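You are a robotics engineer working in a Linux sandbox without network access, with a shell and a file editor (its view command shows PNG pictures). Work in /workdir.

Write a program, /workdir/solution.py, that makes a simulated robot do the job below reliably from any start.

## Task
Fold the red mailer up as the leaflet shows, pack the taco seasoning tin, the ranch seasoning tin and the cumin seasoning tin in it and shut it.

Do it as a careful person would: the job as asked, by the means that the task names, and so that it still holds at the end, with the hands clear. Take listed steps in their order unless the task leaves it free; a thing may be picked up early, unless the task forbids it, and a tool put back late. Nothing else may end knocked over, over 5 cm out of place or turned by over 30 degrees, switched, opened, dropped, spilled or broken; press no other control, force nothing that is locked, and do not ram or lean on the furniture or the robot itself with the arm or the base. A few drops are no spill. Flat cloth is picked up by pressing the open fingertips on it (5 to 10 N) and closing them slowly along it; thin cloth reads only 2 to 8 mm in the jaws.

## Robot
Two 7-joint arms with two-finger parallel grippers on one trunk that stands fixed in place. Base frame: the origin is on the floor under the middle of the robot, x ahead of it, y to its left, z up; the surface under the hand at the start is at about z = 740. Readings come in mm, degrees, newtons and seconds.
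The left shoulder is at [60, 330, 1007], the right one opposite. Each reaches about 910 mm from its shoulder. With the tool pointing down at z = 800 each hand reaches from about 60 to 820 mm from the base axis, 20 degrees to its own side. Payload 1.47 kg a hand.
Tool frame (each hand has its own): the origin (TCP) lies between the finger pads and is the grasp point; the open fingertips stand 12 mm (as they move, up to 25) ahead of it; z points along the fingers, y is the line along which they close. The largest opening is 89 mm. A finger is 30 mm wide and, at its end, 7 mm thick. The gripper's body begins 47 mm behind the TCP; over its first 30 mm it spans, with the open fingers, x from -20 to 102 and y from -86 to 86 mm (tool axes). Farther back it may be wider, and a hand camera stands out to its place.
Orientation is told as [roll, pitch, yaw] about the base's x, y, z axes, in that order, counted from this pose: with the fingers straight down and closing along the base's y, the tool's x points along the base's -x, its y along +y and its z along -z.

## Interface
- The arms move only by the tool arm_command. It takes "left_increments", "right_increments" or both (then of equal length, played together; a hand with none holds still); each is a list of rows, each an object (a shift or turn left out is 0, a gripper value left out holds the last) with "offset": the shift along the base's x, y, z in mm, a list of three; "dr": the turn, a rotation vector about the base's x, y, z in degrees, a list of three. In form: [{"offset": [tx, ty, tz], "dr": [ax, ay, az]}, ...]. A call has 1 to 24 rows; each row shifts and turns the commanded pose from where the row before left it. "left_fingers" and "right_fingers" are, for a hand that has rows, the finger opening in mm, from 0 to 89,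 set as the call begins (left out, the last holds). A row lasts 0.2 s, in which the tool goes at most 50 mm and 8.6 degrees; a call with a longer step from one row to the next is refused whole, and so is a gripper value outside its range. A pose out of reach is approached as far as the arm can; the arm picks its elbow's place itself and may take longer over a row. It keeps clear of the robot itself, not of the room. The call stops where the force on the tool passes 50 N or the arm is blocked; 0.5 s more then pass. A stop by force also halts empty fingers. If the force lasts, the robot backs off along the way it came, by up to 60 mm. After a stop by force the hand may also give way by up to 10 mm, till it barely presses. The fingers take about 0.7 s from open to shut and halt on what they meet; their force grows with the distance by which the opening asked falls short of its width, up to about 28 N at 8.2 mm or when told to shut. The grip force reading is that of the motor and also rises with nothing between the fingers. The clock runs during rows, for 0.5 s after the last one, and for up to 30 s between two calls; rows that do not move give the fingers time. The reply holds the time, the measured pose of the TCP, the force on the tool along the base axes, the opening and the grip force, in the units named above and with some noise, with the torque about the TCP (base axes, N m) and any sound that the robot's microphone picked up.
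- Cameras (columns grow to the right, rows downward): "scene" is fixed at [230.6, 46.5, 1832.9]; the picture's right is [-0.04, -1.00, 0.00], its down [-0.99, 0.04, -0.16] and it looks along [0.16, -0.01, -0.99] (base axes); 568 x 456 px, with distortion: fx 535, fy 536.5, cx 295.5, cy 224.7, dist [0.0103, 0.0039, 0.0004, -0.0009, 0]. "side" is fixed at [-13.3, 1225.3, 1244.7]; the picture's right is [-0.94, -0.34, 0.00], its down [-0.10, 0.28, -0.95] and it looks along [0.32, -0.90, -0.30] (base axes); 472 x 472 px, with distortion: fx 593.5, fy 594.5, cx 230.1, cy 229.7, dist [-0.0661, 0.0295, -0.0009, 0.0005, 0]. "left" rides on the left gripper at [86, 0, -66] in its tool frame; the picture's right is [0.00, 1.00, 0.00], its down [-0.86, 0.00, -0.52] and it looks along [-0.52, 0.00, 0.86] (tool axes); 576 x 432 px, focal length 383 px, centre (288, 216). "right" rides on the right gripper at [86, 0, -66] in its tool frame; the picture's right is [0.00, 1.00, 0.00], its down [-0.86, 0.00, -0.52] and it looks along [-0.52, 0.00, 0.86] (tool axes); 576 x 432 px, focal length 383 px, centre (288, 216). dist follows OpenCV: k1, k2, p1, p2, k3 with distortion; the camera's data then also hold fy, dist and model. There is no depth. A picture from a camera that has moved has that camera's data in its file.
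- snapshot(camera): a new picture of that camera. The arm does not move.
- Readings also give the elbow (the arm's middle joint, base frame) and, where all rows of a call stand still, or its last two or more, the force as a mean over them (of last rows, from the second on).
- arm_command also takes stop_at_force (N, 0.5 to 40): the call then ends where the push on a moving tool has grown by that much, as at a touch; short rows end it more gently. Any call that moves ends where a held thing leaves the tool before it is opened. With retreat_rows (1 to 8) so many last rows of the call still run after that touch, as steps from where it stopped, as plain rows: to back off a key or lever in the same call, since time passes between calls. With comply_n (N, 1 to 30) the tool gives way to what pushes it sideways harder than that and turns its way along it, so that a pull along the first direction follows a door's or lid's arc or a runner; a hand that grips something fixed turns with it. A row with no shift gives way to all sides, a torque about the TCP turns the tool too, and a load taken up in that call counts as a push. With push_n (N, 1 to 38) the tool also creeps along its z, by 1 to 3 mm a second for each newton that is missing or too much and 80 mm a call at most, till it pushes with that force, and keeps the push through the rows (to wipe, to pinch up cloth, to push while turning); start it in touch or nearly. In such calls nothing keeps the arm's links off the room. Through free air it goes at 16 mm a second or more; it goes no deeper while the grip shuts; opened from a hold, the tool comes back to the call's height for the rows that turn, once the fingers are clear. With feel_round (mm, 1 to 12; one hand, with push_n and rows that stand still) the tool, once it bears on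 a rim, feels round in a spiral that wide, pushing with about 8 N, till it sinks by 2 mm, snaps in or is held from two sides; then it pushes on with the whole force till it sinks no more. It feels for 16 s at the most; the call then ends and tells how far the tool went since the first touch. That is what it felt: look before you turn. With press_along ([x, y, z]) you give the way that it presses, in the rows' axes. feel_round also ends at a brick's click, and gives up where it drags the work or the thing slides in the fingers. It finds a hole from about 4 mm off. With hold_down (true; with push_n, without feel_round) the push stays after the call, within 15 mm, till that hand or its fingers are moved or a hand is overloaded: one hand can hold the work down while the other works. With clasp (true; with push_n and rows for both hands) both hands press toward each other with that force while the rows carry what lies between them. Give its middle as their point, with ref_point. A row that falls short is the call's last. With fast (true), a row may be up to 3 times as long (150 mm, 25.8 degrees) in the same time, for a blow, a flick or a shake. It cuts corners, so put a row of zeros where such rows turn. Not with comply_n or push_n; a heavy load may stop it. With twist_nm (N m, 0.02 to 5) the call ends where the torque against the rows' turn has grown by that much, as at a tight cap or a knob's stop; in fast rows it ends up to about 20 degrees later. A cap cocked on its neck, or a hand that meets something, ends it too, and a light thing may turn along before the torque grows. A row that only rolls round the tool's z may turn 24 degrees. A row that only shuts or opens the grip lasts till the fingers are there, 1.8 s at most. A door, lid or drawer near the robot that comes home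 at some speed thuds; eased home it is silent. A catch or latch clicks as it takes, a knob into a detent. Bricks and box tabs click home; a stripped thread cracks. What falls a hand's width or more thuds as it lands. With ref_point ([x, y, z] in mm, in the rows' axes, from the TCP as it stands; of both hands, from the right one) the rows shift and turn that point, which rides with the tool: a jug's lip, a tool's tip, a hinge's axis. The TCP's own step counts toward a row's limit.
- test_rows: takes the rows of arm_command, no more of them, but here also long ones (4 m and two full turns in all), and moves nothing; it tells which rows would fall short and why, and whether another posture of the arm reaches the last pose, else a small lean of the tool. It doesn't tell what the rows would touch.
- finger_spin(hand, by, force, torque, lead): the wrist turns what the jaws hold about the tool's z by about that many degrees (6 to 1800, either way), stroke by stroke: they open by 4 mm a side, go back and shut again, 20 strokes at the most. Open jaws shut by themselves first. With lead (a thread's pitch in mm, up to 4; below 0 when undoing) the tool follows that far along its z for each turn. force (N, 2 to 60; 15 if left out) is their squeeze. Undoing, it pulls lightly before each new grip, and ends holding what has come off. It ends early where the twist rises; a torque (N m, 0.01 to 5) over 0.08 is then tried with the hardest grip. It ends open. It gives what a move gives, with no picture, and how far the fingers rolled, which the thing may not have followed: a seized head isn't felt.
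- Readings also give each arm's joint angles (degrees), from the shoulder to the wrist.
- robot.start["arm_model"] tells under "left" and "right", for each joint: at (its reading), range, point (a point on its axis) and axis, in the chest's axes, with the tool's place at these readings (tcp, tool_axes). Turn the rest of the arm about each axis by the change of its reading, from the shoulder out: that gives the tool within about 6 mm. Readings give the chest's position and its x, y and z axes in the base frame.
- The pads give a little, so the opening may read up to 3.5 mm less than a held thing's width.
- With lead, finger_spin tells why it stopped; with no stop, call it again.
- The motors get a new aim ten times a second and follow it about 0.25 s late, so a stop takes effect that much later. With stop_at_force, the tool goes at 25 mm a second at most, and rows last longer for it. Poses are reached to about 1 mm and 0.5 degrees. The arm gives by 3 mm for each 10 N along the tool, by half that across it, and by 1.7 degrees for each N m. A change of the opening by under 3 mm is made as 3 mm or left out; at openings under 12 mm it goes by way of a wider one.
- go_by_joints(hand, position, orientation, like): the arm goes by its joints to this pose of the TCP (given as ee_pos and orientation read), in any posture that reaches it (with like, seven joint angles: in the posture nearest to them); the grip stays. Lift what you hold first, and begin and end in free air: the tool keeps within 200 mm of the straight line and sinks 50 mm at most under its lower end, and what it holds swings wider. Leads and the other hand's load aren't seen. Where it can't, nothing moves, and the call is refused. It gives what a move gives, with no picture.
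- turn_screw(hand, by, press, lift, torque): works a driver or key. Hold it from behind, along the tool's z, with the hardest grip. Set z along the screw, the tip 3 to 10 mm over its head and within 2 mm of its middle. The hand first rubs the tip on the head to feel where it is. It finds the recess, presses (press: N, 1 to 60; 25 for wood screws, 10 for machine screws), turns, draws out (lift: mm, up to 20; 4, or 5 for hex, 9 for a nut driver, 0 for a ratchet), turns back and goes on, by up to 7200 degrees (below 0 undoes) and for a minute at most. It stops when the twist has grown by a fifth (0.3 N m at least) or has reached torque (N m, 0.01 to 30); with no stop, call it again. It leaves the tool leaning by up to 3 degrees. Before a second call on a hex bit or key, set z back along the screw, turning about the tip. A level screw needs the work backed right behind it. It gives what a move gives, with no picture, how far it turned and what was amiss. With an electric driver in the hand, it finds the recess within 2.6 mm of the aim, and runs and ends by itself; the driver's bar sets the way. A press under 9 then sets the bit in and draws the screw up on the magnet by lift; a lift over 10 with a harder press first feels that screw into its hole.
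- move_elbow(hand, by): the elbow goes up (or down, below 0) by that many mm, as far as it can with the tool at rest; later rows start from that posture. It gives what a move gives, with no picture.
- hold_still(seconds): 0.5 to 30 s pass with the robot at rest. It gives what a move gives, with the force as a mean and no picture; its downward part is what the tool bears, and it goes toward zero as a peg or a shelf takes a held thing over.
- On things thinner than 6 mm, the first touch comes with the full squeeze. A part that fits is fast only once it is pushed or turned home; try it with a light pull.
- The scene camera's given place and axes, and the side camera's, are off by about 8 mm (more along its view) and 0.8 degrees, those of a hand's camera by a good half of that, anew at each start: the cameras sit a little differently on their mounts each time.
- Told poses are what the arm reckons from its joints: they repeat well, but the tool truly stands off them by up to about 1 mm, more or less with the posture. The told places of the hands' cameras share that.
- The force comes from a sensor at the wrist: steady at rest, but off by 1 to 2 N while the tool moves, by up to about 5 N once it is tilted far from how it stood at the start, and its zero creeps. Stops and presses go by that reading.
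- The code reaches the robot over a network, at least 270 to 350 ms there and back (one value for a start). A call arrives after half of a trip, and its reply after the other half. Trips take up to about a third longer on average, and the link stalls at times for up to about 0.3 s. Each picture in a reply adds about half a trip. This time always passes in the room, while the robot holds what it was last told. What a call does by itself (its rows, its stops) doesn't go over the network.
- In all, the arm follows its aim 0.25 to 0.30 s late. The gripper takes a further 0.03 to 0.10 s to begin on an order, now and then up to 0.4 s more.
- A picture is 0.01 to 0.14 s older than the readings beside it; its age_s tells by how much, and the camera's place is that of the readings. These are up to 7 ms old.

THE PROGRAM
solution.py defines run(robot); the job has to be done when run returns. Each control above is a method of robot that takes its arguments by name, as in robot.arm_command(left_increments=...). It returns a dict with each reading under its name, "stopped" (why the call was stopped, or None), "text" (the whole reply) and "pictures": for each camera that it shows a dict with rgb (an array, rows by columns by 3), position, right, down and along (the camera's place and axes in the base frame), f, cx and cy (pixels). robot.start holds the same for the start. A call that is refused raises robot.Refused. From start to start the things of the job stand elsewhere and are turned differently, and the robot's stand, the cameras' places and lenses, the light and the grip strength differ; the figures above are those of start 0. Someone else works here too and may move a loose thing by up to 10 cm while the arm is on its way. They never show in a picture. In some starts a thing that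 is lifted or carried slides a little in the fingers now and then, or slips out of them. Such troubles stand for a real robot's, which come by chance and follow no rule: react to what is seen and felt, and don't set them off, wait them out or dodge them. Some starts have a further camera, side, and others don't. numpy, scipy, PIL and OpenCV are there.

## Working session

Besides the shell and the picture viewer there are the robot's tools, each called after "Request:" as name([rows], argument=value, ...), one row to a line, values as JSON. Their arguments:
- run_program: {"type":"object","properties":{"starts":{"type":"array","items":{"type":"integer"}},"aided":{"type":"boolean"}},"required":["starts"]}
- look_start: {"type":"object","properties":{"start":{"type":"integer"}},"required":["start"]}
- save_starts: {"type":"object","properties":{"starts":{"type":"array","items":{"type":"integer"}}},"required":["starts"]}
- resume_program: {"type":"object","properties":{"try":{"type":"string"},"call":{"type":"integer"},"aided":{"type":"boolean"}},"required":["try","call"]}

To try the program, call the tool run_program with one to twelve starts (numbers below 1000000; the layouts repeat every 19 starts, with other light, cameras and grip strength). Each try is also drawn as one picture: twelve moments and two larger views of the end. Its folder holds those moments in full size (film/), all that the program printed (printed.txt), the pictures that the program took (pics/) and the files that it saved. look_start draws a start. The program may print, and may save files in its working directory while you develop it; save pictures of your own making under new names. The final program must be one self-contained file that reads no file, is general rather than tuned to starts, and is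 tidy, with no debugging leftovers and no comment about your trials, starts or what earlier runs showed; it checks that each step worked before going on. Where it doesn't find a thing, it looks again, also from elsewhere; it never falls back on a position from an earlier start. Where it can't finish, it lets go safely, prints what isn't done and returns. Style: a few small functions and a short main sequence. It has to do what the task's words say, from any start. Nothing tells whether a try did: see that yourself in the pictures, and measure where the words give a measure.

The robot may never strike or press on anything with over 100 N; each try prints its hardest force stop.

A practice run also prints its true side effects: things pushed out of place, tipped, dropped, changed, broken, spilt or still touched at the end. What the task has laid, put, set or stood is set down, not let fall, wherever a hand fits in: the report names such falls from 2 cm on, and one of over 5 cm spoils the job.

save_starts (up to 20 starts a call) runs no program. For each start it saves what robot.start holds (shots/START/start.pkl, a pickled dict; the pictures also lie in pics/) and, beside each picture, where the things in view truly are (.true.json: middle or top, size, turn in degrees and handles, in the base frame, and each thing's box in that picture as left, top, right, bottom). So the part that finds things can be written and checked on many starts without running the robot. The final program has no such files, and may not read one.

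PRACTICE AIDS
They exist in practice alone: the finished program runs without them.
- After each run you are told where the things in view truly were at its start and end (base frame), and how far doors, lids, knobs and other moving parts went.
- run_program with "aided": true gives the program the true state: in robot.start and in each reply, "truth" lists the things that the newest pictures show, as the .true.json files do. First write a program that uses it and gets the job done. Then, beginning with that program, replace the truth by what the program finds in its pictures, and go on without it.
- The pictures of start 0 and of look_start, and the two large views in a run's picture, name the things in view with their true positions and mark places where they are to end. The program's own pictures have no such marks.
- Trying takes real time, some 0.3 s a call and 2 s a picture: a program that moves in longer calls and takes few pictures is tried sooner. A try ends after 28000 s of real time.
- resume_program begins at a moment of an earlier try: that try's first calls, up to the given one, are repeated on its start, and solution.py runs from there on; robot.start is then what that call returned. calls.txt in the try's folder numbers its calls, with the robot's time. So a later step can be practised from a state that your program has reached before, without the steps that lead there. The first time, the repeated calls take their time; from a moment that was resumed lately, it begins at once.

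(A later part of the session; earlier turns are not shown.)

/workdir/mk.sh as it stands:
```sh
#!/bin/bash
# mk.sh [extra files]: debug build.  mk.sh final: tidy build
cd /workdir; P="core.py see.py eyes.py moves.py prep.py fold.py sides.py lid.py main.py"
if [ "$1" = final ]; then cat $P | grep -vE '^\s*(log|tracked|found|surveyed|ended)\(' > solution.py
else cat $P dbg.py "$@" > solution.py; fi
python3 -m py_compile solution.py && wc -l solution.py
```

Request:
run_program(starts=[41], aided=true)

```text
start 41: the program ran to its end; ended at 169 s after 91 calls; force stops 0; side effects: none; picture: runs/056_start41/film.png
truly, at the start (base frame, mm): red mailer middle [440.0, -52.0, 741.0], turned -125.0 degrees; taco seasoning tin middle [580.0, 203.0, 757.0], turned -126.0 degrees; red mailer inside top [443.0, -55.0, 743.0], turned -125.0 degrees; ranch seasoning tin middle [726.0, 166.0, 757.0], turned 62.0 degrees; cumin seasoning tin middle [509.0, -378.0, 757.0], turned -104.0 degrees; red mailer left front ear middle [437.0, 105.0, 741.0], turned to -0.0 degrees (shut 90.0, open 0.0); red mailer left wall top middle [536.0, 87.0, 741.0], turned to 0.0 degrees (shut 90.0, open 0.0); red mailer left outer wall middle [517.0, 59.0, 741.0], turned to 0.0 degrees (shut 90.0, open 0.0); red mailer left inner wall middle [556.0, 115.0, 741.0], turned to 0.0 degrees (shut 90.0, open 0.0); red mailer front wall middle [363.0, 1.0, 741.0], turned to 0.0 degrees (shut 90.0, open 0.0); red mailer right back ear middle [442.0, -209.0, 741.0], turned to 0.0 degrees (shut 90.0, open 0.0); red mailer right outer wall middle [363.0, -163.0, 741.0], turned to 0.0 degrees (shut 90.0, open 0.0); red mailer right wall top middle [343.0, -192.0, 741.0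], turned to 0.0 degrees (shut 90.0, open 0.0); red mailer back wall middle [516.0, -105.0, 741.0], turned to -0.0 degrees (shut 90.0, open 0.0); red mailer left back ear middle [588.0, 0.0, 741.0], turned to 0.0 degrees (shut 90.0, open 0.0); red mailer right inner wall middle [323.0, -220.0, 741.0], turned to 0.0 degrees (shut 90.0, open 0.0)
truly, at the end (base frame, mm): red mailer middle [440.0, -52.0, 741.0], turned -125.0 degrees; taco seasoning tin middle [457.0, 420.0, 763.0], turned -27.0 degrees; red mailer inside top [443.0, -55.0, 743.0], turned -125.0 degrees; ranch seasoning tin middle [678.0, 345.0, 757.0], turned 79.0 degrees; cumin seasoning tin middle [464.0, -431.0, 757.0], turned -114.0 degrees; red mailer right inner wall middle [323.0, -220.0, 741.0], turned to 0.0 degrees (shut 90.0, open 0.0); red mailer right back ear middle [442.0, -209.0, 741.0], turned to 0.0 degrees (shut 90.0, open 0.0); red mailer right wall top middle [343.0, -192.0, 741.0], turned to 0.0 degrees (shut 90.0, open 0.0); red mailer right lid wing middle [526.0, -253.0, 741.0], turned to 0.0 degrees (shut 90.0, open 0.0); red mailer right outer wall middle [363.0, -163.0, 741.0], turned to 0.0 degrees (shut 90.0, open 0.0); red mailer left front ear middle [437.0, 105.0, 741.0], turned to -0.0 degrees (shut 90.0, open 0.0); red mailer left inner wall middle [556.0, 115.0, 741.0], turned to 0.0 degrees (shut 90.0, open 0.0); red mailer right front ear middle [292.0, -105.0, 741.0], turned to -0.0 degrees (shut 90.0, open 0.0); red mailer left wall top middle [536.0, 87.0, 741.0], turned to 0.0 degrees (shut 90.0, open 0.0); red mailer back wall middle [516.0, -105.0, 741.0], turned to -0.0 degrees (shut 90.0, open 0.0); red mailer lid middle [591.0, -157.0, 741.0], turned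 to -0.0 degrees (shut 90.0, open 0.0)
truly, parts that move: red mailer left front ear turns from 90 (shut) to 0 (open) degrees: -0 at the start, -0 to -0 on the way, -0 at the end; red mailer left wall top turns from 90 (shut) to 0 (open) degrees: 0 at the start, 0 to 0 on the way, 0 at the end; red mailer left outer wall turns from 90 (shut) to 0 (open) degrees: 0 at the start, 0 to 0 on the way, 0 at the end; red mailer left inner wall turns from 90 (shut) to 0 (open) degrees: 0 at the start, 0 to 0 on the way, 0 at the end; red mailer front wall turns from 90 (shut) to 0 (open) degrees: 0 at the start, 0 to 0 on the way, 0 at the end; red mailer right back ear turns from 90 (shut) to 0 (open) degrees: 0 at the start, 0 to 0 on the way, 0 at the end; red mailer right outer wall turns from 90 (shut) to 0 (open) degrees: 0 at the start, 0 to 0 on the way, 0 at the end; red mailer right wall top turns from 90 (shut) to 0 (open) degrees: 0 at the start, 0 to 0 on the way, 0 at the end
16 21s survey (438.5,-52.5,235.2) err(1.3,-0.9,0.2) edge 277.0 s(-0.5,7.4,4.1,-0.2,0.9,-0.4) l(4.6,4.6,-9.0,-0.0,0.1,0.1) r(-0.2,-1.1,3.0,0.0,0.1,0.1) (4,-31,-4,138,-2,73,92) (-5,-31,4,138,2,73,88)
16   tin taco (579,204) 0.94 err(-0.9,0.7)
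16   tin ranch (727,165) 0.85 err(0.8,-0.9)
16   tin cumin (508,-379) 0.96 err(-0.8,-0.6)
19   tin taco (580,204) 0.96 err(-0.5,1.2)
   TEXT 21 left hand out of reach, approached as far as the arm can: row 1
22   tin taco (580,205) 0.96 err(-0.1,1.6)
24 41s tin 46.7 L(-291.2,-31.4,16.9)F(-0.5,-0.2,-0.1)
   TEXT 26 left hand out of reach, approached as far as the arm can: row 10 (row 10: the arm is stretched; short by 3.0 mm and 5.0 degrees)
   TEXT 27 left hand out of reach, approached as far as the arm can: row 3 (row 3: the arm is stretched; short by 3.0 mm and 1.0 degrees)
{'name': 'taco seasoning tin', 'centre': [587.0, 218.0, 763.0], 'size': [47.0, 47.0, 34.0], 'yaw': -97.0, 'tilt': 89, 'foot_top_z': [739.0, 788.0]}
33   tin taco (599,229) 0.69 err(11.9,11.4)
35   tin taco (595,226) 0.75 err(8.4,8.3)
37   tin taco (603,233) 0.73 err(15.8,14.5)
39 70s tin 47.2 L(-318.7,-29.9,17.7)F(-0.2,-0.0,-0.7)
42 76s tin down 47.2 L(-409.7,-255.4,17.6)F(-0.1,-0.1,0.1)
45   tin taco (475,422) 0.74 err(3.8,9.5)
47   tin ranch (726,167) 0.95 err(-0.2,1.0)
49   tin ranch (726,167) 0.95 err(0.2,1.3)
51 91s tin 46.7 L(-343.7,110.6,16.2)F(0.2,0.3,-0.6)
54 96s tin down 46.7 L(-462.5,-30.4,18.2)F(0.2,-0.3,0.0)
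57   tin ranch (678,345) 0.94 err(0.1,0.2)
62   tin cumin (509,-378) 0.97 err(-0.5,-0.3)
64   tin cumin (509,-379) 0.97 err(-0.1,-0.6)
66 124s tin 46.7 R(226.5,244.0,16.0)F(0.4,0.1,0.1)
69 129s tin down 46.7 R(296.4,234.7,17.5)F(-0.0,-0.5,0.5)
72   tin cumin (463,-432) 0.97 err(-0.9,-0.6)
77   tin taco (476,424) 0.73 err(4.8,12.0)
79   tin taco (480,432) 0.72 err(8.7,20.0)
81 157s tin 46.7 L(-412.3,-240.7,16.7)F(0.0,0.0,0.3)
84 162s tin down 46.7 L(-409.8,-255.7,18.1)F(0.2,-0.2,0.0)
   TEXT 87 left hand out of reach, approached as far as the arm can: row 1
88   tin taco (461,430) 0.73 err(4.0,10.2)
91 167s end L(-409.6,-255.4,135.2)F(0.0,0.0,0.0) R(261.0,109.7,258.7)F(-0.3,-0.4,-0.2)
```

```bash
cd /workdir; ./mk.sh final; cp solution.py final57.py
```

```text
1429 solution.py
```

Request:
run_program(starts=[50,51,52,53,54,55,56,58,60,63,68,76], aided=false)

```text
start 50: the program ran to its end; ended at 913 s after 475 calls; force stops 1, the hardest at 50 N; side effects: none; picture: runs/057_start50/film.png
truly, at the start (base frame, mm): red mailer middle [446.0, -113.0, 741.0], turned 19.0 degrees; taco seasoning tin middle [594.0, 209.0, 757.0], turned 141.0 degrees; red mailer inside top [445.0, -109.0, 743.0], turned 19.0 degrees; ranch seasoning tin middle [573.0, 353.0, 757.0], turned -64.0 degrees; cumin seasoning tin middle [591.0, -260.0, 757.0], turned 72.0 degrees; red mailer front wall middle [477.0, -201.0, 741.0], turned to 0.0 degrees (shut 90.0, open 0.0); red mailer right lid wing middle [493.0, 100.0, 741.0], turned to 0.0 degrees (shut 90.0, open 0.0); red mailer tuck flap middle [356.0, 144.0, 741.0], turned to -0.0 degrees (shut 90.0, open 0.0); red mailer back wall middle [415.0, -25.0, 741.0], turned to -0.0 degrees (shut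 90.0, open 0.0); red mailer left outer wall middle [319.0, -158.0, 741.0], turned to 0.0 degrees (shut 90.0, open 0.0); red mailer left front ear middle [357.0, -242.0, 741.0], turned to -0.0 degrees (shut 90.0, open 0.0); red mailer lid middle [385.0, 61.0, 741.0], turned to -0.0 degrees (shut 90.0, open 0.0); red mailer right outer wall middle [574.0, -68.0, 741.0], turned to 0.0 degrees (shut 90.0, open 0.0); red mailer left wall top middle [286.0, -170.0, 741.0], turned to 0.0 degrees (shut 90.0, open 0.0); red mailer right front ear middle [597.0, -157.0, 741.0], turned to -0.0 degrees (shut 90.0, open 0.0); red mailer left back ear middle [296.0, -69.0, 741.0], turned to 0.0 degrees (shut 90.0, open 0.0)
truly, at the end (base frame, mm): red mailer middle [408.0, 1.0, 741.0], turned -86.0 degrees; taco seasoning tin middle [431.0, 39.0, 760.0], turned 107.0 degrees; red mailer inside top [412.0, 1.0, 743.0], turned -86.0 degrees; ranch seasoning tin middle [437.0, -34.0, 760.0], turned -114.0 degrees; cumin seasoning tin middle [378.0, -1.0, 760.0], turned 120.0 degrees; red mailer right wall top middle [415.0, -99.0, 805.0], turned to 82.9 degrees (shut 90.0, open 0.0); red mailer left wall top middle [400.0, 101.0, 805.0], turned to 83.7 degrees (shut 90.0, open 0.0); red mailer right front ear middle [381.0, -102.0, 772.0], turned to 89.5 degrees (shut 90.0, open 0.0); red mailer right outer wall middle [415.0, -102.0, 773.0], turned to 89.6 degrees (shut 90.0, open 0.0); red mailer right inner wall middle [415.0, -95.0, 774.0], turned to 96.4 degrees (shut 90.0, open 0.0); red mailer right lid wing middle [415.0, -90.0, 779.0], turned to 91.0 degrees (shut 90.0, open 0.0); red mailer left outer wall middle [400.0, 104.0, 773.0], turned to 89.6 degrees (shut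 90.0, open 0.0); red mailer right back ear middle [449.0, -96.0, 771.0], turned to 89.6 degrees (shut 90.0, open 0.0); red mailer left inner wall middle [400.0, 97.0, 774.0], turned to 95.6 degrees (shut 90.0, open 0.0); red mailer left lid wing middle [401.0, 92.0, 779.0], turned to 92.1 degrees (shut 90.0, open 0.0); red mailer left front ear middle [366.0, 98.0, 772.0], turned to 89.5 degrees (shut 90.0, open 0.0)
truly, parts that move: red mailer front wall turns from 90 (shut) to 0 (open) degrees: 0 at the start, -0.4 to 119.2 on the way, 89.4 at the end; red mailer right lid wing turns from 90 (shut) to 0 (open) degrees: 0 at the start, -1.4 to 168.3 on the way, 91 at the end; red mailer tuck flap turns from 90 (shut) to 0 (open) degrees: -0 at the start, -0 to 109.8 on the way, 88.3 at the end; red mailer back wall turns from 90 (shut) to 0 (open) degrees: -0 at the start, -0 to 138.7 on the way, 90.9 at the end; red mailer left outer wall turns from 90 (shut) to 0 (open) degrees: 0 at the start, -0.6 to 91 on the way, 89.6 at the end; red mailer left front ear turns from 90 (shut) to 0 (open) degrees: -0 at the start, -0 to 162.1 on the way, 89.5 at the end; red mailer lid turns from 90 (shut) to 0 (open) degrees: -0 at the start, -39.8 to 91.3 on the way, 91.3 at the end; red mailer right outer wall turns from 90 (shut) to 0 (open) degrees: 0 at the start, -0.1 to 91.1 on the way, 89.6 at the end
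fold_front: stopped in row 7 (left hand): the force on the tool passed its limit at 50 N (the readings are from after the stop); the commanded pose is now the measured one
The mailer is folded, packed and shut.

start 51: the program ran to its end; ended at 850 s after 417 calls; force stops 1, the hardest at 50 N; side effects: none; picture: runs/057_start51/film.png
truly, at the start (base frame, mm): red mailer middle [345.0, -13.0, 741.0], turned -109.0 degrees; taco seasoning tin middle [675.0, 61.0, 757.0], turned 157.0 degrees; red mailer inside top [349.0, -15.0, 743.0], turned -109.0 degrees; ranch seasoning tin middle [526.0, 261.0, 757.0], turned -123.0 degrees; cumin seasoning tin middle [567.0, -297.0, 757.0], turned -48.0 degrees; red mailer right back ear middle [391.0, -163.0, 741.0], turned to 0.0 degrees (shut 90.0, open 0.0); red mailer left inner wall middle [410.0, 180.0, 741.0], turned to 0.0 degrees (shut 90.0, open 0.0); red mailer right lid wing middle [484.0, -182.0, 741.0], turned to 0.0 degrees (shut 90.0, open 0.0); red mailer left back ear middle [472.0, 78.0, 741.0], turned to 0.0 degrees (shut 90.0, open 0.0); red mailer left wall top middle [399.0, 148.0, 741.0], turned to 0.0 degrees (shut 90.0, open 0.0); red mailer left outer wall middle [388.0, 115.0, 741.0], turned to 0.0 degrees (shut 90.0, open 0.0); red mailer left lid wing middle [557.0, 37.0, 741.0], turned to 0.0 degrees (shut 90.0, open 0.0); red mailer back wall middle [433.0, -43.0, 741.0], turned to -0.0 degrees (shut 90.0, open 0.0); red mailer lid middle [520.0, -72.0, 741.0], turned to -0.0 degrees (shut 90.0, open 0.0); red mailer right outer wall middle [302.0, -141.0, 741.0], turned to 0.0 degrees (shut 90.0, open 0.0); red mailer right wall top middle [290.0, -174.0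, 741.0], turned to 0.0 degrees (shut 90.0, open 0.0)
truly, at the end (base frame, mm): red mailer middle [391.0, 7.0, 741.0], turned -88.0 degrees; taco seasoning tin middle [418.0, 44.0, 760.0], turned 131.0 degrees; red mailer inside top [395.0, 7.0, 743.0], turned -88.0 degrees; ranch seasoning tin middle [422.0, -29.0, 760.0], turned -166.0 degrees; cumin seasoning tin middle [357.0, 5.0, 760.0], turned 0.0 degrees; red mailer left wall top middle [386.0, 107.0, 805.0], turned to 84.1 degrees (shut 90.0, open 0.0); red mailer right wall top middle [395.0, -93.0, 805.0], turned to 82.7 degrees (shut 90.0, open 0.0); red mailer right outer wall middle [395.0, -97.0, 773.0], turned to 89.6 degrees (shut 90.0, open 0.0); red mailer left outer wall middle [386.0, 110.0, 773.0], turned to 89.6 degrees (shut 90.0, open 0.0); red mailer left inner wall middle [387.0, 103.0, 774.0], turned to 95.3 degrees (shut 90.0, open 0.0); red mailer right inner wall middle [395.0, -89.0, 774.0], turned to 96.6 degrees (shut 90.0, open 0.0); red mailer left lid wing middle [387.0, 98.0, 779.0], turned to 91.7 degrees (shut 90.0, open 0.0); red mailer right lid wing middle [395.0, -85.0, 779.0], turned to 91.1 degrees (shut 90.0, open 0.0); red mailer left back ear middle [420.0, 108.0, 771.0], turned to 89.6 degrees (shut 90.0, open 0.0); red mailer left front ear middle [352.0, 105.0, 772.0], turned to 89.5 degrees (shut 90.0, open 0.0); red mailer right back ear middle [429.0, -92.0, 771.0], turned to 89.6 degrees (shut 90.0, open 0.0)
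truly, parts that move: red mailer right back ear turns from 90 (shut) to 0 (open) degrees: 0 at the start, -6.8 to 162.1 on the way, 89.6 at the end; red mailer left inner wall turns from 90 (shut) to 0 (open) degrees: 0 at the start, 0 to 108.2 on the way, 95.3 at the end; red mailer right lid wing turns from 90 (shut) to 0 (open) degrees: 0 at the start, -1.3 to 167.3 on the way, 91.1 at the end; red mailer left back ear turns from 90 (shut) to 0 (open) degrees: 0 at the start, -6.8 to 162.7 on the way, 89.6 at the end; red mailer left wall top turns from 90 (shut) to 0 (open) degrees: 0 at the start, -0.3 to 98.1 on the way, 84.1 at the end; red mailer left outer wall turns from 90 (shut) to 0 (open) degrees: 0 at the start, -0.8 to 90.9 on the way, 89.6 at the end; red mailer left lid wing turns from 90 (shut) to 0 (open) degrees: 0 at the start, 0 to 168.3 on the way, 91.7 at the end; red mailer back wall turns from 90 (shut) to 0 (open) degrees: -0 at the start, -0 to 139.1 on the way, 90.8 at the end
crease_back: stopped in row 3 (left hand): the force on the tool passed its limit at 50 N (the readings are from after the stop); the commanded pose is now the measured one
The mailer is folded, packed and shut.

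start 52: the program ran to its end; ended at 763 s after 389 calls; force stops 1, the hardest at 50 N; side effects: none; picture: runs/057_start52/film.png
truly, at the start (base frame, mm): red mailer middle [385.0, 10.0, 741.0], turned -88.0 degrees; taco seasoning tin middle [709.0, 197.0, 757.0], turned -174.0 degrees; red mailer inside top [389.0, 10.0, 743.0], turned -88.0 degrees; ranch seasoning tin middle [582.0, 234.0, 757.0], turned 3.0 degrees; cumin seasoning tin middle [635.0, -228.0, 757.0], turned 145.0 degrees; red mailer right back ear middle [482.0, -113.0, 741.0], turned to 0.0 degrees (shut 90.0, open 0.0); red mailer right outer wall middle [391.0, -125.0, 741.0], turned to 0.0 degrees (shut 90.0, open 0.0); red mailer right wall top middle [392.0, -159.0, 741.0], turned to 0.0 degrees (shut 90.0, open 0.0); red mailer right inner wall middle [393.0, -194.0, 741.0], turned to 0.0 degrees (shut 90.0, open 0.0); red mailer right lid wing middle [575.0, -98.0, 741.0], turned to 0.0 degrees (shut 90.0, open 0.0); red mailer back wall middle [478.0, 14.0, 741.0], turned to -0.0 degrees (shut 90.0, open 0.0); red mailer right front ear middle [299.0, -121.0, 741.0], turned to -0.0 degrees (shut 90.0, open 0.0); red mailer left lid wing middle [566.0, 133.0, 741.0], turned to 0.0 degrees (shut 90.0, open 0.0); red mailer lid middle [570.0, 18.0, 741.0], turned to -0.0 degrees (shut 90.0, open 0.0); red mailer front wall middle [293.0, 6.0, 741.0], turned to 0.0 degrees (shut 90.0, open 0.0); red mailer left back ear middle [472.0, 141.0, 741.0], turned to 0.0 degrees (shut 90.0, open 0.0)
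truly, at the end (base frame, mm): red mailer middle [447.0, 8.0, 741.0], turned -88.0 degrees; taco seasoning tin middle [473.0, 45.0, 760.0], turned 149.0 degrees; red mailer inside top [451.0, 8.0, 743.0], turned -88.0 degrees; ranch seasoning tin middle [475.0, -28.0, 760.0], turned -32.0 degrees; cumin seasoning tin middle [419.0, 7.0, 760.0], turned -172.0 degrees; red mailer left wall top middle [443.0, 108.0, 805.0], turned to 83.2 degrees (shut 90.0, open 0.0); red mailer right wall top middle [451.0, -92.0, 805.0], turned to 82.5 degrees (shut 90.0, open 0.0); red mailer left front ear middle [409.0, 106.0, 772.0], turned to 89.5 degrees (shut 90.0, open 0.0); red mailer right front ear middle [417.0, -94.0, 772.0], turned to 89.5 degrees (shut 90.0, open 0.0); red mailer left outer wall middle [443.0, 111.0, 773.0], turned to 89.6 degrees (shut 90.0, open 0.0); red mailer right outer wall middle [452.0, -96.0, 773.0], turned to 89.6 degrees (shut 90.0, open 0.0); red mailer left inner wall middle [443.0, 104.0, 774.0], turned to 96.1 degrees (shut 90.0, open 0.0); red mailer left lid wing middle [444.0, 99.0, 779.0], turned to 90.8 degrees (shut 90.0, open 0.0); red mailer right inner wall middle [451.0, -89.0, 774.0], turned to 96.8 degrees (shut 90.0, open 0.0); red mailer right lid wing middle [452.0, -84.0, 779.0], turned to 91.4 degrees (shut 90.0, open 0.0); red mailer left back ear middle [477.0, 109.0, 771.0], turned to 89.6 degrees (shut 90.0, open 0.0)
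truly, parts that move: red mailer right back ear turns from 90 (shut) to 0 (open) degrees: 0 at the start, -4.4 to 161.3 on the way, 89.6 at the end; red mailer right outer wall turns from 90 (shut) to 0 (open) degrees: 0 at the start, -0.5 to 91 on the way, 89.6 at the end; red mailer right wall top turns from 90 (shut) to 0 (open) degrees: 0 at the start, -0.1 to 98.2 on the way, 82.5 at the end; red mailer right inner wall turns from 90 (shut) to 0 (open) degrees: 0 at the start, 0 to 108 on the way, 96.8 at the end; red mailer right lid wing turns from 90 (shut) to 0 (open) degrees: 0 at the start, -1.3 to 169 on the way, 91.4 at the end; red mailer back wall turns from 90 (shut) to 0 (open) degrees: -0 at the start, -0 to 137.5 on the way, 90.8 at the end; red mailer right front ear turns from 90 (shut) to 0 (open) degrees: -0 at the start, -0 to 170.4 on the way, 89.5 at the end; red mailer left lid wing turns from 90 (shut) to 0 (open) degrees: 0 at the start, 0 to 168 on the way, 90.8 at the end
crease_back: stopped in row 8 (left hand): the force on the tool passed its limit at 50 N (the readings are from after the stop); the commanded pose is now the measured one
The mailer is folded, packed and shut.

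start 53: the program ran to its end; ended at 759 s after 386 calls; force stops 0; side effects: none; picture: runs/057_start53/film.png
truly, at the start (base frame, mm): red mailer middle [414.0, -156.0, 741.0], turned -79.0 degrees; taco seasoning tin middle [489.0, 248.0, 757.0], turned -174.0 degrees; red mailer inside top [418.0, -156.0, 743.0], turned -79.0 degrees; ranch seasoning tin middle [602.0, 123.0, 757.0], turned 163.0 degrees; cumin seasoning tin middle [572.0, -413.0, 757.0], turned 174.0 degrees; red mailer left inner wall middle [376.0, 44.0, 741.0], turned to 0.0 degrees (shut 90.0, open 0.0); red mailer right wall top middle [446.0, -323.0, 741.0], turned to 0.0 degrees (shut 90.0, open 0.0); red mailer right inner wall middle [453.0, -357.0, 741.0], turned to 0.0 degrees (shut 90.0, open 0.0); red mailer right outer wall middle [440.0, -289.0, 741.0], turned to 0.0 degrees (shut 90.0, open 0.0); red mailer left wall top middle [383.0, 11.0, 741.0], turned to 0.0 degrees (shut 90.0, open 0.0); red mailer left back ear middle [481.0, -14.0, 741.0], turned to 0.0 degrees (shut 90.0, open 0.0); red mailer right front ear middle [348.0, -299.0, 741.0], turned to -0.0 degrees (shut 90.0, open 0.0); red mailer right back ear middle [528.0, -264.0, 741.0], turned to 0.0 degrees (shut 90.0, open 0.0); red mailer left outer wall middle [389.0, -24.0, 741.0], turned to 0.0 degrees (shut 90.0, open 0.0); red mailer left lid wing middle [575.0, -8.0, 741.0], turned to 0.0 degrees (shut 90.0, open 0.0); red mailer front wall middle [323.0, -174.0, 741.0], turned to 0.0 degrees (shut 90.0, open 0.0)
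truly, at the end (base frame, mm): red mailer middle [394.0, 1.0, 741.0], turned -88.0 degrees; taco seasoning tin middle [421.0, 38.0, 760.0], turned 148.0 degrees; red mailer inside top [398.0, 1.0, 743.0], turned -88.0 degrees; ranch seasoning tin middle [424.0, -35.0, 760.0], turned 135.0 degrees; cumin seasoning tin middle [366.0, 1.0, 760.0], turned -122.0 degrees; red mailer right wall top middle [397.0, -99.0, 805.0], turned to 81.3 degrees (shut 90.0, open 0.0); red mailer left wall top middle [391.0, 101.0, 805.0], turned to 82.0 degrees (shut 90.0, open 0.0); red mailer right outer wall middle [397.0, -103.0, 773.0], turned to 89.6 degrees (shut 90.0, open 0.0); red mailer right front ear middle [362.0, -100.0, 772.0], turned to 89.5 degrees (shut 90.0, open 0.0); red mailer right inner wall middle [396.0, -95.0, 775.0], turned to 97.9 degrees (shut 90.0, open 0.0); red mailer right lid wing middle [397.0, -91.0, 779.0], turned to 90.5 degrees (shut 90.0, open 0.0); red mailer right back ear middle [430.0, -98.0, 771.0], turned to 89.6 degrees (shut 90.0, open 0.0); red mailer left outer wall middle [391.0, 104.0, 773.0], turned to 89.6 degrees (shut 90.0, open 0.0); red mailer left inner wall middle [391.0, 97.0, 774.0], turned to 97.2 degrees (shut 90.0, open 0.0); red mailer left front ear middle [357.0, 100.0, 772.0], turned to 89.5 degrees (shut 90.0, open 0.0); red mailer left lid wing middle [392.0, 92.0, 779.0], turned to 92.6 degrees (shut 90.0, open 0.0)
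truly, parts that move: red mailer left inner wall turns from 90 (shut) to 0 (open) degrees: 0 at the start, -0.4 to 109.1 on the way, 97.2 at the end; red mailer right wall top turns from 90 (shut) to 0 (open) degrees: 0 at the start, 0 to 98.2 on the way, 81.3 at the end; red mailer right inner wall turns from 90 (shut) to 0 (open) degrees: 0 at the start, 0 to 110.5 on the way, 97.9 at the end; red mailer right outer wall turns from 90 (shut) to 0 (open) degrees: 0 at the start, -0.1 to 91 on the way, 89.6 at the end; red mailer left wall top turns from 90 (shut) to 0 (open) degrees: 0 at the start, -0.6 to 98.2 on the way, 82 at the end; red mailer left back ear turns from 90 (shut) to 0 (open) degrees: 0 at the start, -5.9 to 162.2 on the way, 89.6 at the end; red mailer right front ear turns from 90 (shut) to 0 (open) degrees: -0 at the start, -0 to 169.7 on the way, 89.5 at the end; red mailer right back ear turns from 90 (shut) to 0 (open) degrees: 0 at the start, -5.9 to 161.1 on the way, 89.6 at the end
The mailer is folded, packed and shut.

start 54: the program ran to its end; ended at 755 s after 381 calls; force stops 0; side effects: none; picture: runs/057_start54/film.png
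truly, at the start (base frame, mm): red mailer middle [359.0, -113.0, 741.0], turned -72.0 degrees; taco seasoning tin middle [547.0, 151.0, 757.0], turned 147.0 degrees; red mailer inside top [363.0, -112.0, 743.0], turned -72.0 degrees; ranch seasoning tin middle [658.0, 150.0, 757.0], turned -161.0 degrees; cumin seasoning tin middle [662.0, -400.0, 757.0], turned -85.0 degrees; red mailer right inner wall middle [422.0, -308.0, 741.0], turned to 0.0 degrees (shut 90.0, open 0.0); red mailer right wall top middle [411.0, -275.0, 741.0], turned to 0.0 degrees (shut 90.0, open 0.0); red mailer right outer wall middle [401.0, -242.0, 741.0], turned to 0.0 degrees (shut 90.0, open 0.0); red mailer right back ear middle [486.0, -206.0, 741.0], turned to 0.0 degrees (shut 90.0, open 0.0); red mailer left lid wing middle [500.0, 53.0, 741.0], turned to 0.0 degrees (shut 90.0, open 0.0); red mailer right front ear middle [311.0, -263.0, 741.0], turned to -0.0 degrees (shut 90.0, open 0.0); red mailer left back ear middle [407.0, 36.0, 741.0], turned to 0.0 degrees (shut 90.0, open 0.0); red mailer left inner wall middle [296.0, 81.0, 741.0], turned to 0.0 degrees (shut 90.0, open 0.0); red mailer left wall top middle [307.0, 48.0, 741.0], turned to 0.0 degrees (shut 90.0, open 0.0); red mailer left outer wall middle [318.0, 15.0, 741.0], turned to 0.0 degrees (shut 90.0, open 0.0); red mailer right lid wing middle [571.0, -166.0, 741.0], turned to 0.0 degrees (shut 90.0, open 0.0)
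truly, at the end (base frame, mm): red mailer middle [392.0, 1.0, 741.0], turned -88.0 degrees; taco seasoning tin middle [419.0, 36.0, 760.0], turned 120.0 degrees; red mailer inside top [396.0, 1.0, 743.0], turned -88.0 degrees; ranch seasoning tin middle [422.0, -36.0, 760.0], turned 170.0 degrees; cumin seasoning tin middle [364.0, -1.0, 760.0], turned -29.0 degrees; red mailer right wall top middle [395.0, -100.0, 805.0], turned to 82.4 degrees (shut 90.0, open 0.0); red mailer left wall top middle [390.0, 101.0, 805.0], turned to 81.7 degrees (shut 90.0, open 0.0); red mailer right outer wall middle [395.0, -103.0, 773.0], turned to 89.6 degrees (shut 90.0, open 0.0); red mailer right front ear middle [361.0, -100.0, 772.0], turned to 89.5 degrees (shut 90.0, open 0.0); red mailer right inner wall middle [395.0, -96.0, 774.0], turned to 96.9 degrees (shut 90.0, open 0.0); red mailer right lid wing middle [396.0, -91.0, 779.0], turned to 91.3 degrees (shut 90.0, open 0.0); red mailer right back ear middle [429.0, -98.0, 771.0], turned to 89.6 degrees (shut 90.0, open 0.0); red mailer left outer wall middle [389.0, 104.0, 773.0], turned to 89.6 degrees (shut 90.0, open 0.0); red mailer left inner wall middle [390.0, 97.0, 774.0], turned to 97.6 degrees (shut 90.0, open 0.0); red mailer left lid wing middle [390.0, 92.0, 779.0], turned to 92.6 degrees (shut 90.0, open 0.0); red mailer left front ear middle [355.0, 100.0, 772.0], turned to 89.5 degrees (shut 90.0, open 0.0)
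truly, parts that move: red mailer right inner wall turns from 90 (shut) to 0 (open) degrees: 0 at the start, 0 to 108.4 on the way, 96.9 at the end; red mailer right wall top turns from 90 (shut) to 0 (open) degrees: 0 at the start, -0.1 to 98.2 on the way, 82.4 at the end; red mailer right outer wall turns from 90 (shut) to 0 (open) degrees: 0 at the start, -0.7 to 91.1 on the way, 89.6 at the end; red mailer right back ear turns from 90 (shut) to 0 (open) degrees: 0 at the start, -7.8 to 160.2 on the way, 89.6 at the end; red mailer left lid wing turns from 90 (shut) to 0 (open) degrees: 0 at the start, 0 to 171 on the way, 92.6 at the end; red mailer right front ear turns from 90 (shut) to 0 (open) degrees: -0 at the start, -0 to 170.7 on the way, 89.5 at the end; red mailer left back ear turns from 90 (shut) to 0 (open) degrees: 0 at the start, -7.8 to 161.4 on the way, 89.6 at the end; red mailer left inner wall turns from 90 (shut) to 0 (open) degrees: 0 at the start, 0 to 108.7 on the way, 97.6 at the end
The mailer is folded, packed and shut.

start 55: the program ran to its end; ended at 876 s after 445 calls; force stops 0; side effects: none; picture: runs/057_start55/film.png
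truly, at the start (base frame, mm): red mailer middle [462.0, 13.0, 741.0], turned 151.0 degrees; taco seasoning tin middle [493.0, 207.0, 757.0], turned -95.0 degrees; red mailer inside top [460.0, 10.0, 743.0], turned 151.0 degrees; ranch seasoning tin middle [469.0, 315.0, 757.0], turned 76.0 degrees; cumin seasoning tin middle [585.0, -276.0, 757.0], turned -170.0 degrees; red mailer right front ear middle [394.0, 155.0, 741.0], turned to -0.0 degrees (shut 90.0, open 0.0); red mailer back wall middle [417.0, -69.0, 741.0], turned to -0.0 degrees (shut 90.0, open 0.0); red mailer lid middle [374.0, -149.0, 741.0], turned to -0.0 degrees (shut 90.0, open 0.0); red mailer left back ear middle [530.0, -128.0, 741.0], turned to 0.0 degrees (shut 90.0, open 0.0); red mailer front wall middle [506.0, 95.0, 741.0], turned to 0.0 degrees (shut 90.0, open 0.0); red mailer left lid wing middle [475.0, -205.0, 741.0], turned to 0.0 degrees (shut 90.0, open 0.0); red mailer left outer wall middle [581.0, -51.0, 741.0], turned to 0.0 degrees (shut 90.0, open 0.0); red mailer right outer wall middle [343.0, 78.0, 741.0], turned to 0.0 degrees (shut 90.0, open 0.0); red mailer right wall top middle [313.0, 94.0, 741.0], turned to 0.0 degrees (shut 90.0, open 0.0); red mailer tuck flap middle [332.0, -226.0, 741.0], turned to -0.0 degrees (shut 90.0, open 0.0); red mailer left wall top middle [611.0, -68.0, 741.0], turned to 0.0 degrees (shut 90.0, open 0.0)
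truly, at the end (base frame, mm): red mailer middle [349.0, -2.0, 741.0], turned -91.0 degrees; taco seasoning tin middle [377.0, 35.0, 760.0], turned -125.0 degrees; red mailer inside top [353.0, -2.0, 743.0], turned -91.0 degrees; ranch seasoning tin middle [377.0, -38.0, 760.0], turned 30.0 degrees; cumin seasoning tin middle [317.0, 0.0, 760.0], turned -126.0 degrees; red mailer right wall top middle [347.0, -102.0, 805.0], turned to 82.8 degrees (shut 90.0, open 0.0); red mailer left wall top middle [351.0, 98.0, 805.0], turned to 84.3 degrees (shut 90.0, open 0.0); red mailer right outer wall middle [347.0, -105.0, 773.0], turned to 89.6 degrees (shut 90.0, open 0.0); red mailer right back ear middle [381.0, -102.0, 771.0], turned to 89.6 degrees (shut 90.0, open 0.0); red mailer right inner wall middle [348.0, -98.0, 774.0], turned to 96.5 degrees (shut 90.0, open 0.0); red mailer right lid wing middle [348.0, -94.0, 779.0], turned to 90.8 degrees (shut 90.0, open 0.0); red mailer right front ear middle [313.0, -101.0, 772.0], turned to 89.5 degrees (shut 90.0, open 0.0); red mailer left outer wall middle [351.0, 102.0, 773.0], turned to 89.6 degrees (shut 90.0, open 0.0); red mailer left back ear middle [384.0, 98.0, 771.0], turned to 89.6 degrees (shut 90.0, open 0.0); red mailer left inner wall middle [350.0, 95.0, 774.0], turned to 95.0 degrees (shut 90.0, open 0.0); red mailer left lid wing middle [351.0, 89.0, 779.0], turned to 92.8 degrees (shut 90.0, open 0.0)
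truly, parts that move: red mailer right front ear turns from 90 (shut) to 0 (open) degrees: -0 at the start, -0 to 166.7 on the way, 89.5 at the end; red mailer back wall turns from 90 (shut) to 0 (open) degrees: -0 at the start, -0 to 139.2 on the way, 90.7 at the end; red mailer lid turns from 90 (shut) to 0 (open) degrees: -0 at the start, -39.8 to 91.5 on the way, 91.5 at the end; red mailer left back ear turns from 90 (shut) to 0 (open) degrees: 0 at the start, -6.8 to 161.9 on the way, 89.6 at the end; red mailer front wall turns from 90 (shut) to 0 (open) degrees: 0 at the start, -0.3 to 120.2 on the way, 89.4 at the end; red mailer left lid wing turns from 90 (shut) to 0 (open) degrees: 0 at the start, 0 to 170.9 on the way, 92.8 at the end; red mailer left outer wall turns from 90 (shut) to 0 (open) degrees: 0 at the start, -0.1 to 91 on the way, 89.6 at the end; red mailer right outer wall turns from 90 (shut) to 0 (open) degrees: 0 at the start, -0.2 to 91.1 on the way, 89.6 at the end
The mailer is folded, packed and shut.

start 56: the program ran to its end; ended at 856 s after 413 calls; force stops 1, the hardest at 50 N; side effects: none; picture: runs/057_start56/film.png
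truly, at the start (base frame, mm): red mailer middle [329.0, -117.0, 741.0], turned -73.0 degrees; taco seasoning tin middle [413.0, 299.0, 757.0], turned 150.0 degrees; red mailer inside top [332.0, -116.0, 743.0], turned -73.0 degrees; ranch seasoning tin middle [422.0, 157.0, 757.0], turned -14.0 degrees; cumin seasoning tin middle [464.0, -384.0, 757.0], turned -131.0 degrees; red mailer left lid wing middle [472.0, 47.0, 741.0], turned to 0.0 degrees (shut 90.0, open 0.0); red mailer left back ear middle [379.0, 31.0, 741.0], turned to 0.0 degrees (shut 90.0, open 0.0); red mailer right back ear middle [453.0, -213.0, 741.0], turned to 0.0 degrees (shut 90.0, open 0.0); red mailer right outer wall middle [368.0, -247.0, 741.0], turned to 0.0 degrees (shut 90.0, open 0.0); red mailer right wall top middle [378.0, -280.0, 741.0], turned to 0.0 degrees (shut 90.0, open 0.0); red mailer back wall middle [418.0, -90.0, 741.0], turned to -0.0 degrees (shut 90.0, open 0.0); red mailer right inner wall middle [388.0, -313.0, 741.0], turned to 0.0 degrees (shut 90.0, open 0.0); red mailer left inner wall middle [269.0, 78.0, 741.0], turned to 0.0 degrees (shut 90.0, open 0.0); red mailer left wall top middle [279.0, 45.0, 741.0], turned to 0.0 degrees (shut 90.0, open 0.0); red mailer right lid wing middle [540.0, -174.0, 741.0], turned to 0.0 degrees (shut 90.0, open 0.0); red mailer left outer wall middle [289.0, 12.0, 741.0], turned to 0.0 degrees (shut 90.0, open 0.0)
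truly, at the end (base frame, mm): red mailer middle [352.0, 4.0, 741.0], turned -90.0 degrees; taco seasoning tin middle [382.0, 42.0, 760.0], turned 103.0 degrees; red mailer inside top [356.0, 5.0, 743.0], turned -90.0 degrees; ranch seasoning tin middle [381.0, -32.0, 760.0], turned -34.0 degrees; cumin seasoning tin middle [328.0, 4.0, 760.0], turned -75.0 degrees; red mailer right wall top middle [352.0, -96.0, 805.0], turned to 81.6 degrees (shut 90.0, open 0.0); red mailer left wall top middle [351.0, 105.0, 805.0], turned to 82.3 degrees (shut 90.0, open 0.0); red mailer right outer wall middle [352.0, -99.0, 773.0], turned to 89.6 degrees (shut 90.0, open 0.0); red mailer left outer wall middle [351.0, 108.0, 773.0], turned to 89.6 degrees (shut 90.0, open 0.0); red mailer right back ear middle [386.0, -95.0, 771.0], turned to 89.6 degrees (shut 90.0, open 0.0); red mailer right inner wall middle [352.0, -92.0, 774.0], turned to 97.7 degrees (shut 90.0, open 0.0); red mailer right lid wing middle [353.0, -87.0, 779.0], turned to 92.2 degrees (shut 90.0, open 0.0); red mailer left back ear middle [384.0, 105.0, 771.0], turned to 89.6 degrees (shut 90.0, open 0.0); red mailer left inner wall middle [351.0, 101.0, 774.0], turned to 97.0 degrees (shut 90.0, open 0.0); red mailer left lid wing middle [352.0, 96.0, 779.0], turned to 91.3 degrees (shut 90.0, open 0.0); red mailer right front ear middle [318.0, -96.0, 772.0], turned to 89.5 degrees (shut 90.0, open 0.0)
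truly, parts that move: red mailer left lid wing turns from 90 (shut) to 0 (open) degrees: 0 at the start, 0 to 168.6 on the way, 91.3 at the end; red mailer left back ear turns from 90 (shut) to 0 (open) degrees: 0 at the start, -7.4 to 157.8 on the way, 89.6 at the end; red mailer right back ear turns from 90 (shut) to 0 (open) degrees: 0 at the start, -7.4 to 157.9 on the way, 89.6 at the end; red mailer right outer wall turns from 90 (shut) to 0 (open) degrees: 0 at the start, -0.1 to 91.1 on the way, 89.6 at the end; red mailer right wall top turns from 90 (shut) to 0 (open) degrees: 0 at the start, 0 to 93.9 on the way, 81.6 at the end; red mailer back wall turns from 90 (shut) to 0 (open) degrees: -0 at the start, -0 to 139.5 on the way, 90.7 at the end; red mailer right inner wall turns from 90 (shut) to 0 (open) degrees: 0 at the start, 0 to 109.7 on the way, 97.7 at the end; red mailer left inner wall turns from 90 (shut) to 0 (open) degrees: 0 at the start, 0 to 108.9 on the way, 97 at the end
crease_top: stopped in row 6 (right hand): the force on the tool passed its limit at 50 N (the readings are from after the stop); the commanded pose is now the measured one
The mailer is folded, packed and shut.

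start 58: the program ran to its end; ended at 785 s after 385 calls; force stops 0; side effects: none; picture: runs/057_start58/film.png
truly, at the start (base frame, mm): red mailer middle [394.0, 101.0, 741.0], turned -98.0 degrees; taco seasoning tin middle [573.0, 354.0, 757.0], turned 45.0 degrees; red mailer inside top [398.0, 100.0, 743.0], turned -98.0 degrees; ranch seasoning tin middle [733.0, 273.0, 757.0], turned 158.0 degrees; cumin seasoning tin middle [562.0, -131.0, 757.0], turned 103.0 degrees; red mailer right back ear middle [466.0, -39.0, 741.0], turned to 0.0 degrees (shut 90.0, open 0.0); red mailer right outer wall middle [374.0, -33.0, 741.0], turned to 0.0 degrees (shut 90.0, open 0.0); red mailer right wall top middle [369.0, -67.0, 741.0], turned to 0.0 degrees (shut 90.0, open 0.0); red mailer right lid wing middle [560.0, -41.0, 741.0], turned to 0.0 degrees (shut 90.0, open 0.0); red mailer right inner wall middle [364.0, -101.0, 741.0], turned to 0.0 degrees (shut 90.0, open 0.0); red mailer left inner wall middle [424.0, 303.0, 741.0], turned to 0.0 degrees (shut 90.0, open 0.0); red mailer left wall top middle [419.0, 269.0, 741.0], turned to 0.0 degrees (shut 90.0, open 0.0); red mailer back wall middle [486.0, 87.0, 741.0], turned to -0.0 degrees (shut 90.0, open 0.0); red mailer left outer wall middle [414.0, 234.0, 741.0], turned to 0.0 degrees (shut 90.0, open 0.0); red mailer left back ear middle [503.0, 213.0, 741.0], turned to 0.0 degrees (shut 90.0, open 0.0); red mailer lid middle [576.0, 74.0, 741.0], turned to -0.0 degrees (shut 90.0, open 0.0)
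truly, at the end (base frame, mm): red mailer middle [392.0, -8.0, 741.0], turned -88.0 degrees; taco seasoning tin middle [418.0, 29.0, 760.0], turned -9.0 degrees; red mailer inside top [396.0, -8.0, 743.0], turned -88.0 degrees; ranch seasoning tin middle [421.0, -43.0, 760.0], turned 116.0 degrees; cumin seasoning tin middle [365.0, -10.0, 760.0], turned 133.0 degrees; red mailer right wall top middle [396.0, -108.0, 805.0], turned to 82.6 degrees (shut 90.0, open 0.0); red mailer left wall top middle [388.0, 92.0, 805.0], turned to 82.9 degrees (shut 90.0, open 0.0); red mailer right outer wall middle [396.0, -112.0, 773.0], turned to 89.6 degrees (shut 90.0, open 0.0); red mailer right front ear middle [362.0, -110.0, 772.0], turned to 89.5 degrees (shut 90.0, open 0.0); red mailer right inner wall middle [396.0, -105.0, 774.0], turned to 96.7 degrees (shut 90.0, open 0.0); red mailer right lid wing middle [397.0, -100.0, 779.0], turned to 91.1 degrees (shut 90.0, open 0.0); red mailer right back ear middle [430.0, -107.0, 771.0], turned to 89.6 degrees (shut 90.0, open 0.0); red mailer left outer wall middle [387.0, 95.0, 773.0], turned to 89.6 degrees (shut 90.0, open 0.0); red mailer left inner wall middle [388.0, 88.0, 774.0], turned to 96.4 degrees (shut 90.0, open 0.0); red mailer left lid wing middle [389.0, 83.0, 779.0], turned to 92.0 degrees (shut 90.0, open 0.0); red mailer left back ear middle [421.0, 93.0, 771.0], turned to 89.6 degrees (shut 90.0, open 0.0)
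truly, parts that move: red mailer right back ear turns from 90 (shut) to 0 (open) degrees: 0 at the start, -6.7 to 160.3 on the way, 89.6 at the end; red mailer right outer wall turns from 90 (shut) to 0 (open) degrees: 0 at the start, -0.1 to 91.1 on the way, 89.6 at the end; red mailer right wall top turns from 90 (shut) to 0 (open) degrees: 0 at the start, 0 to 98.2 on the way, 82.6 at the end; red mailer right lid wing turns from 90 (shut) to 0 (open) degrees: 0 at the start, -1.3 to 168.1 on the way, 91.1 at the end; red mailer right inner wall turns from 90 (shut) to 0 (open) degrees: 0 at the start, 0 to 108.3 on the way, 96.7 at the end; red mailer left inner wall turns from 90 (shut) to 0 (open) degrees: 0 at the start, 0 to 108.2 on the way, 96.4 at the end; red mailer left wall top turns from 90 (shut) to 0 (open) degrees: 0 at the start, -0.3 to 98.2 on the way, 82.9 at the end; red mailer back wall turns from 90 (shut) to 0 (open) degrees: -0 at the start, -0 to 138.9 on the way, 90.7 at the end
The mailer is folded, packed and shut.

start 60: the program ran to its end; ended at 782 s after 403 calls; force stops 0; side effects: none; picture: runs/057_start60/film.png
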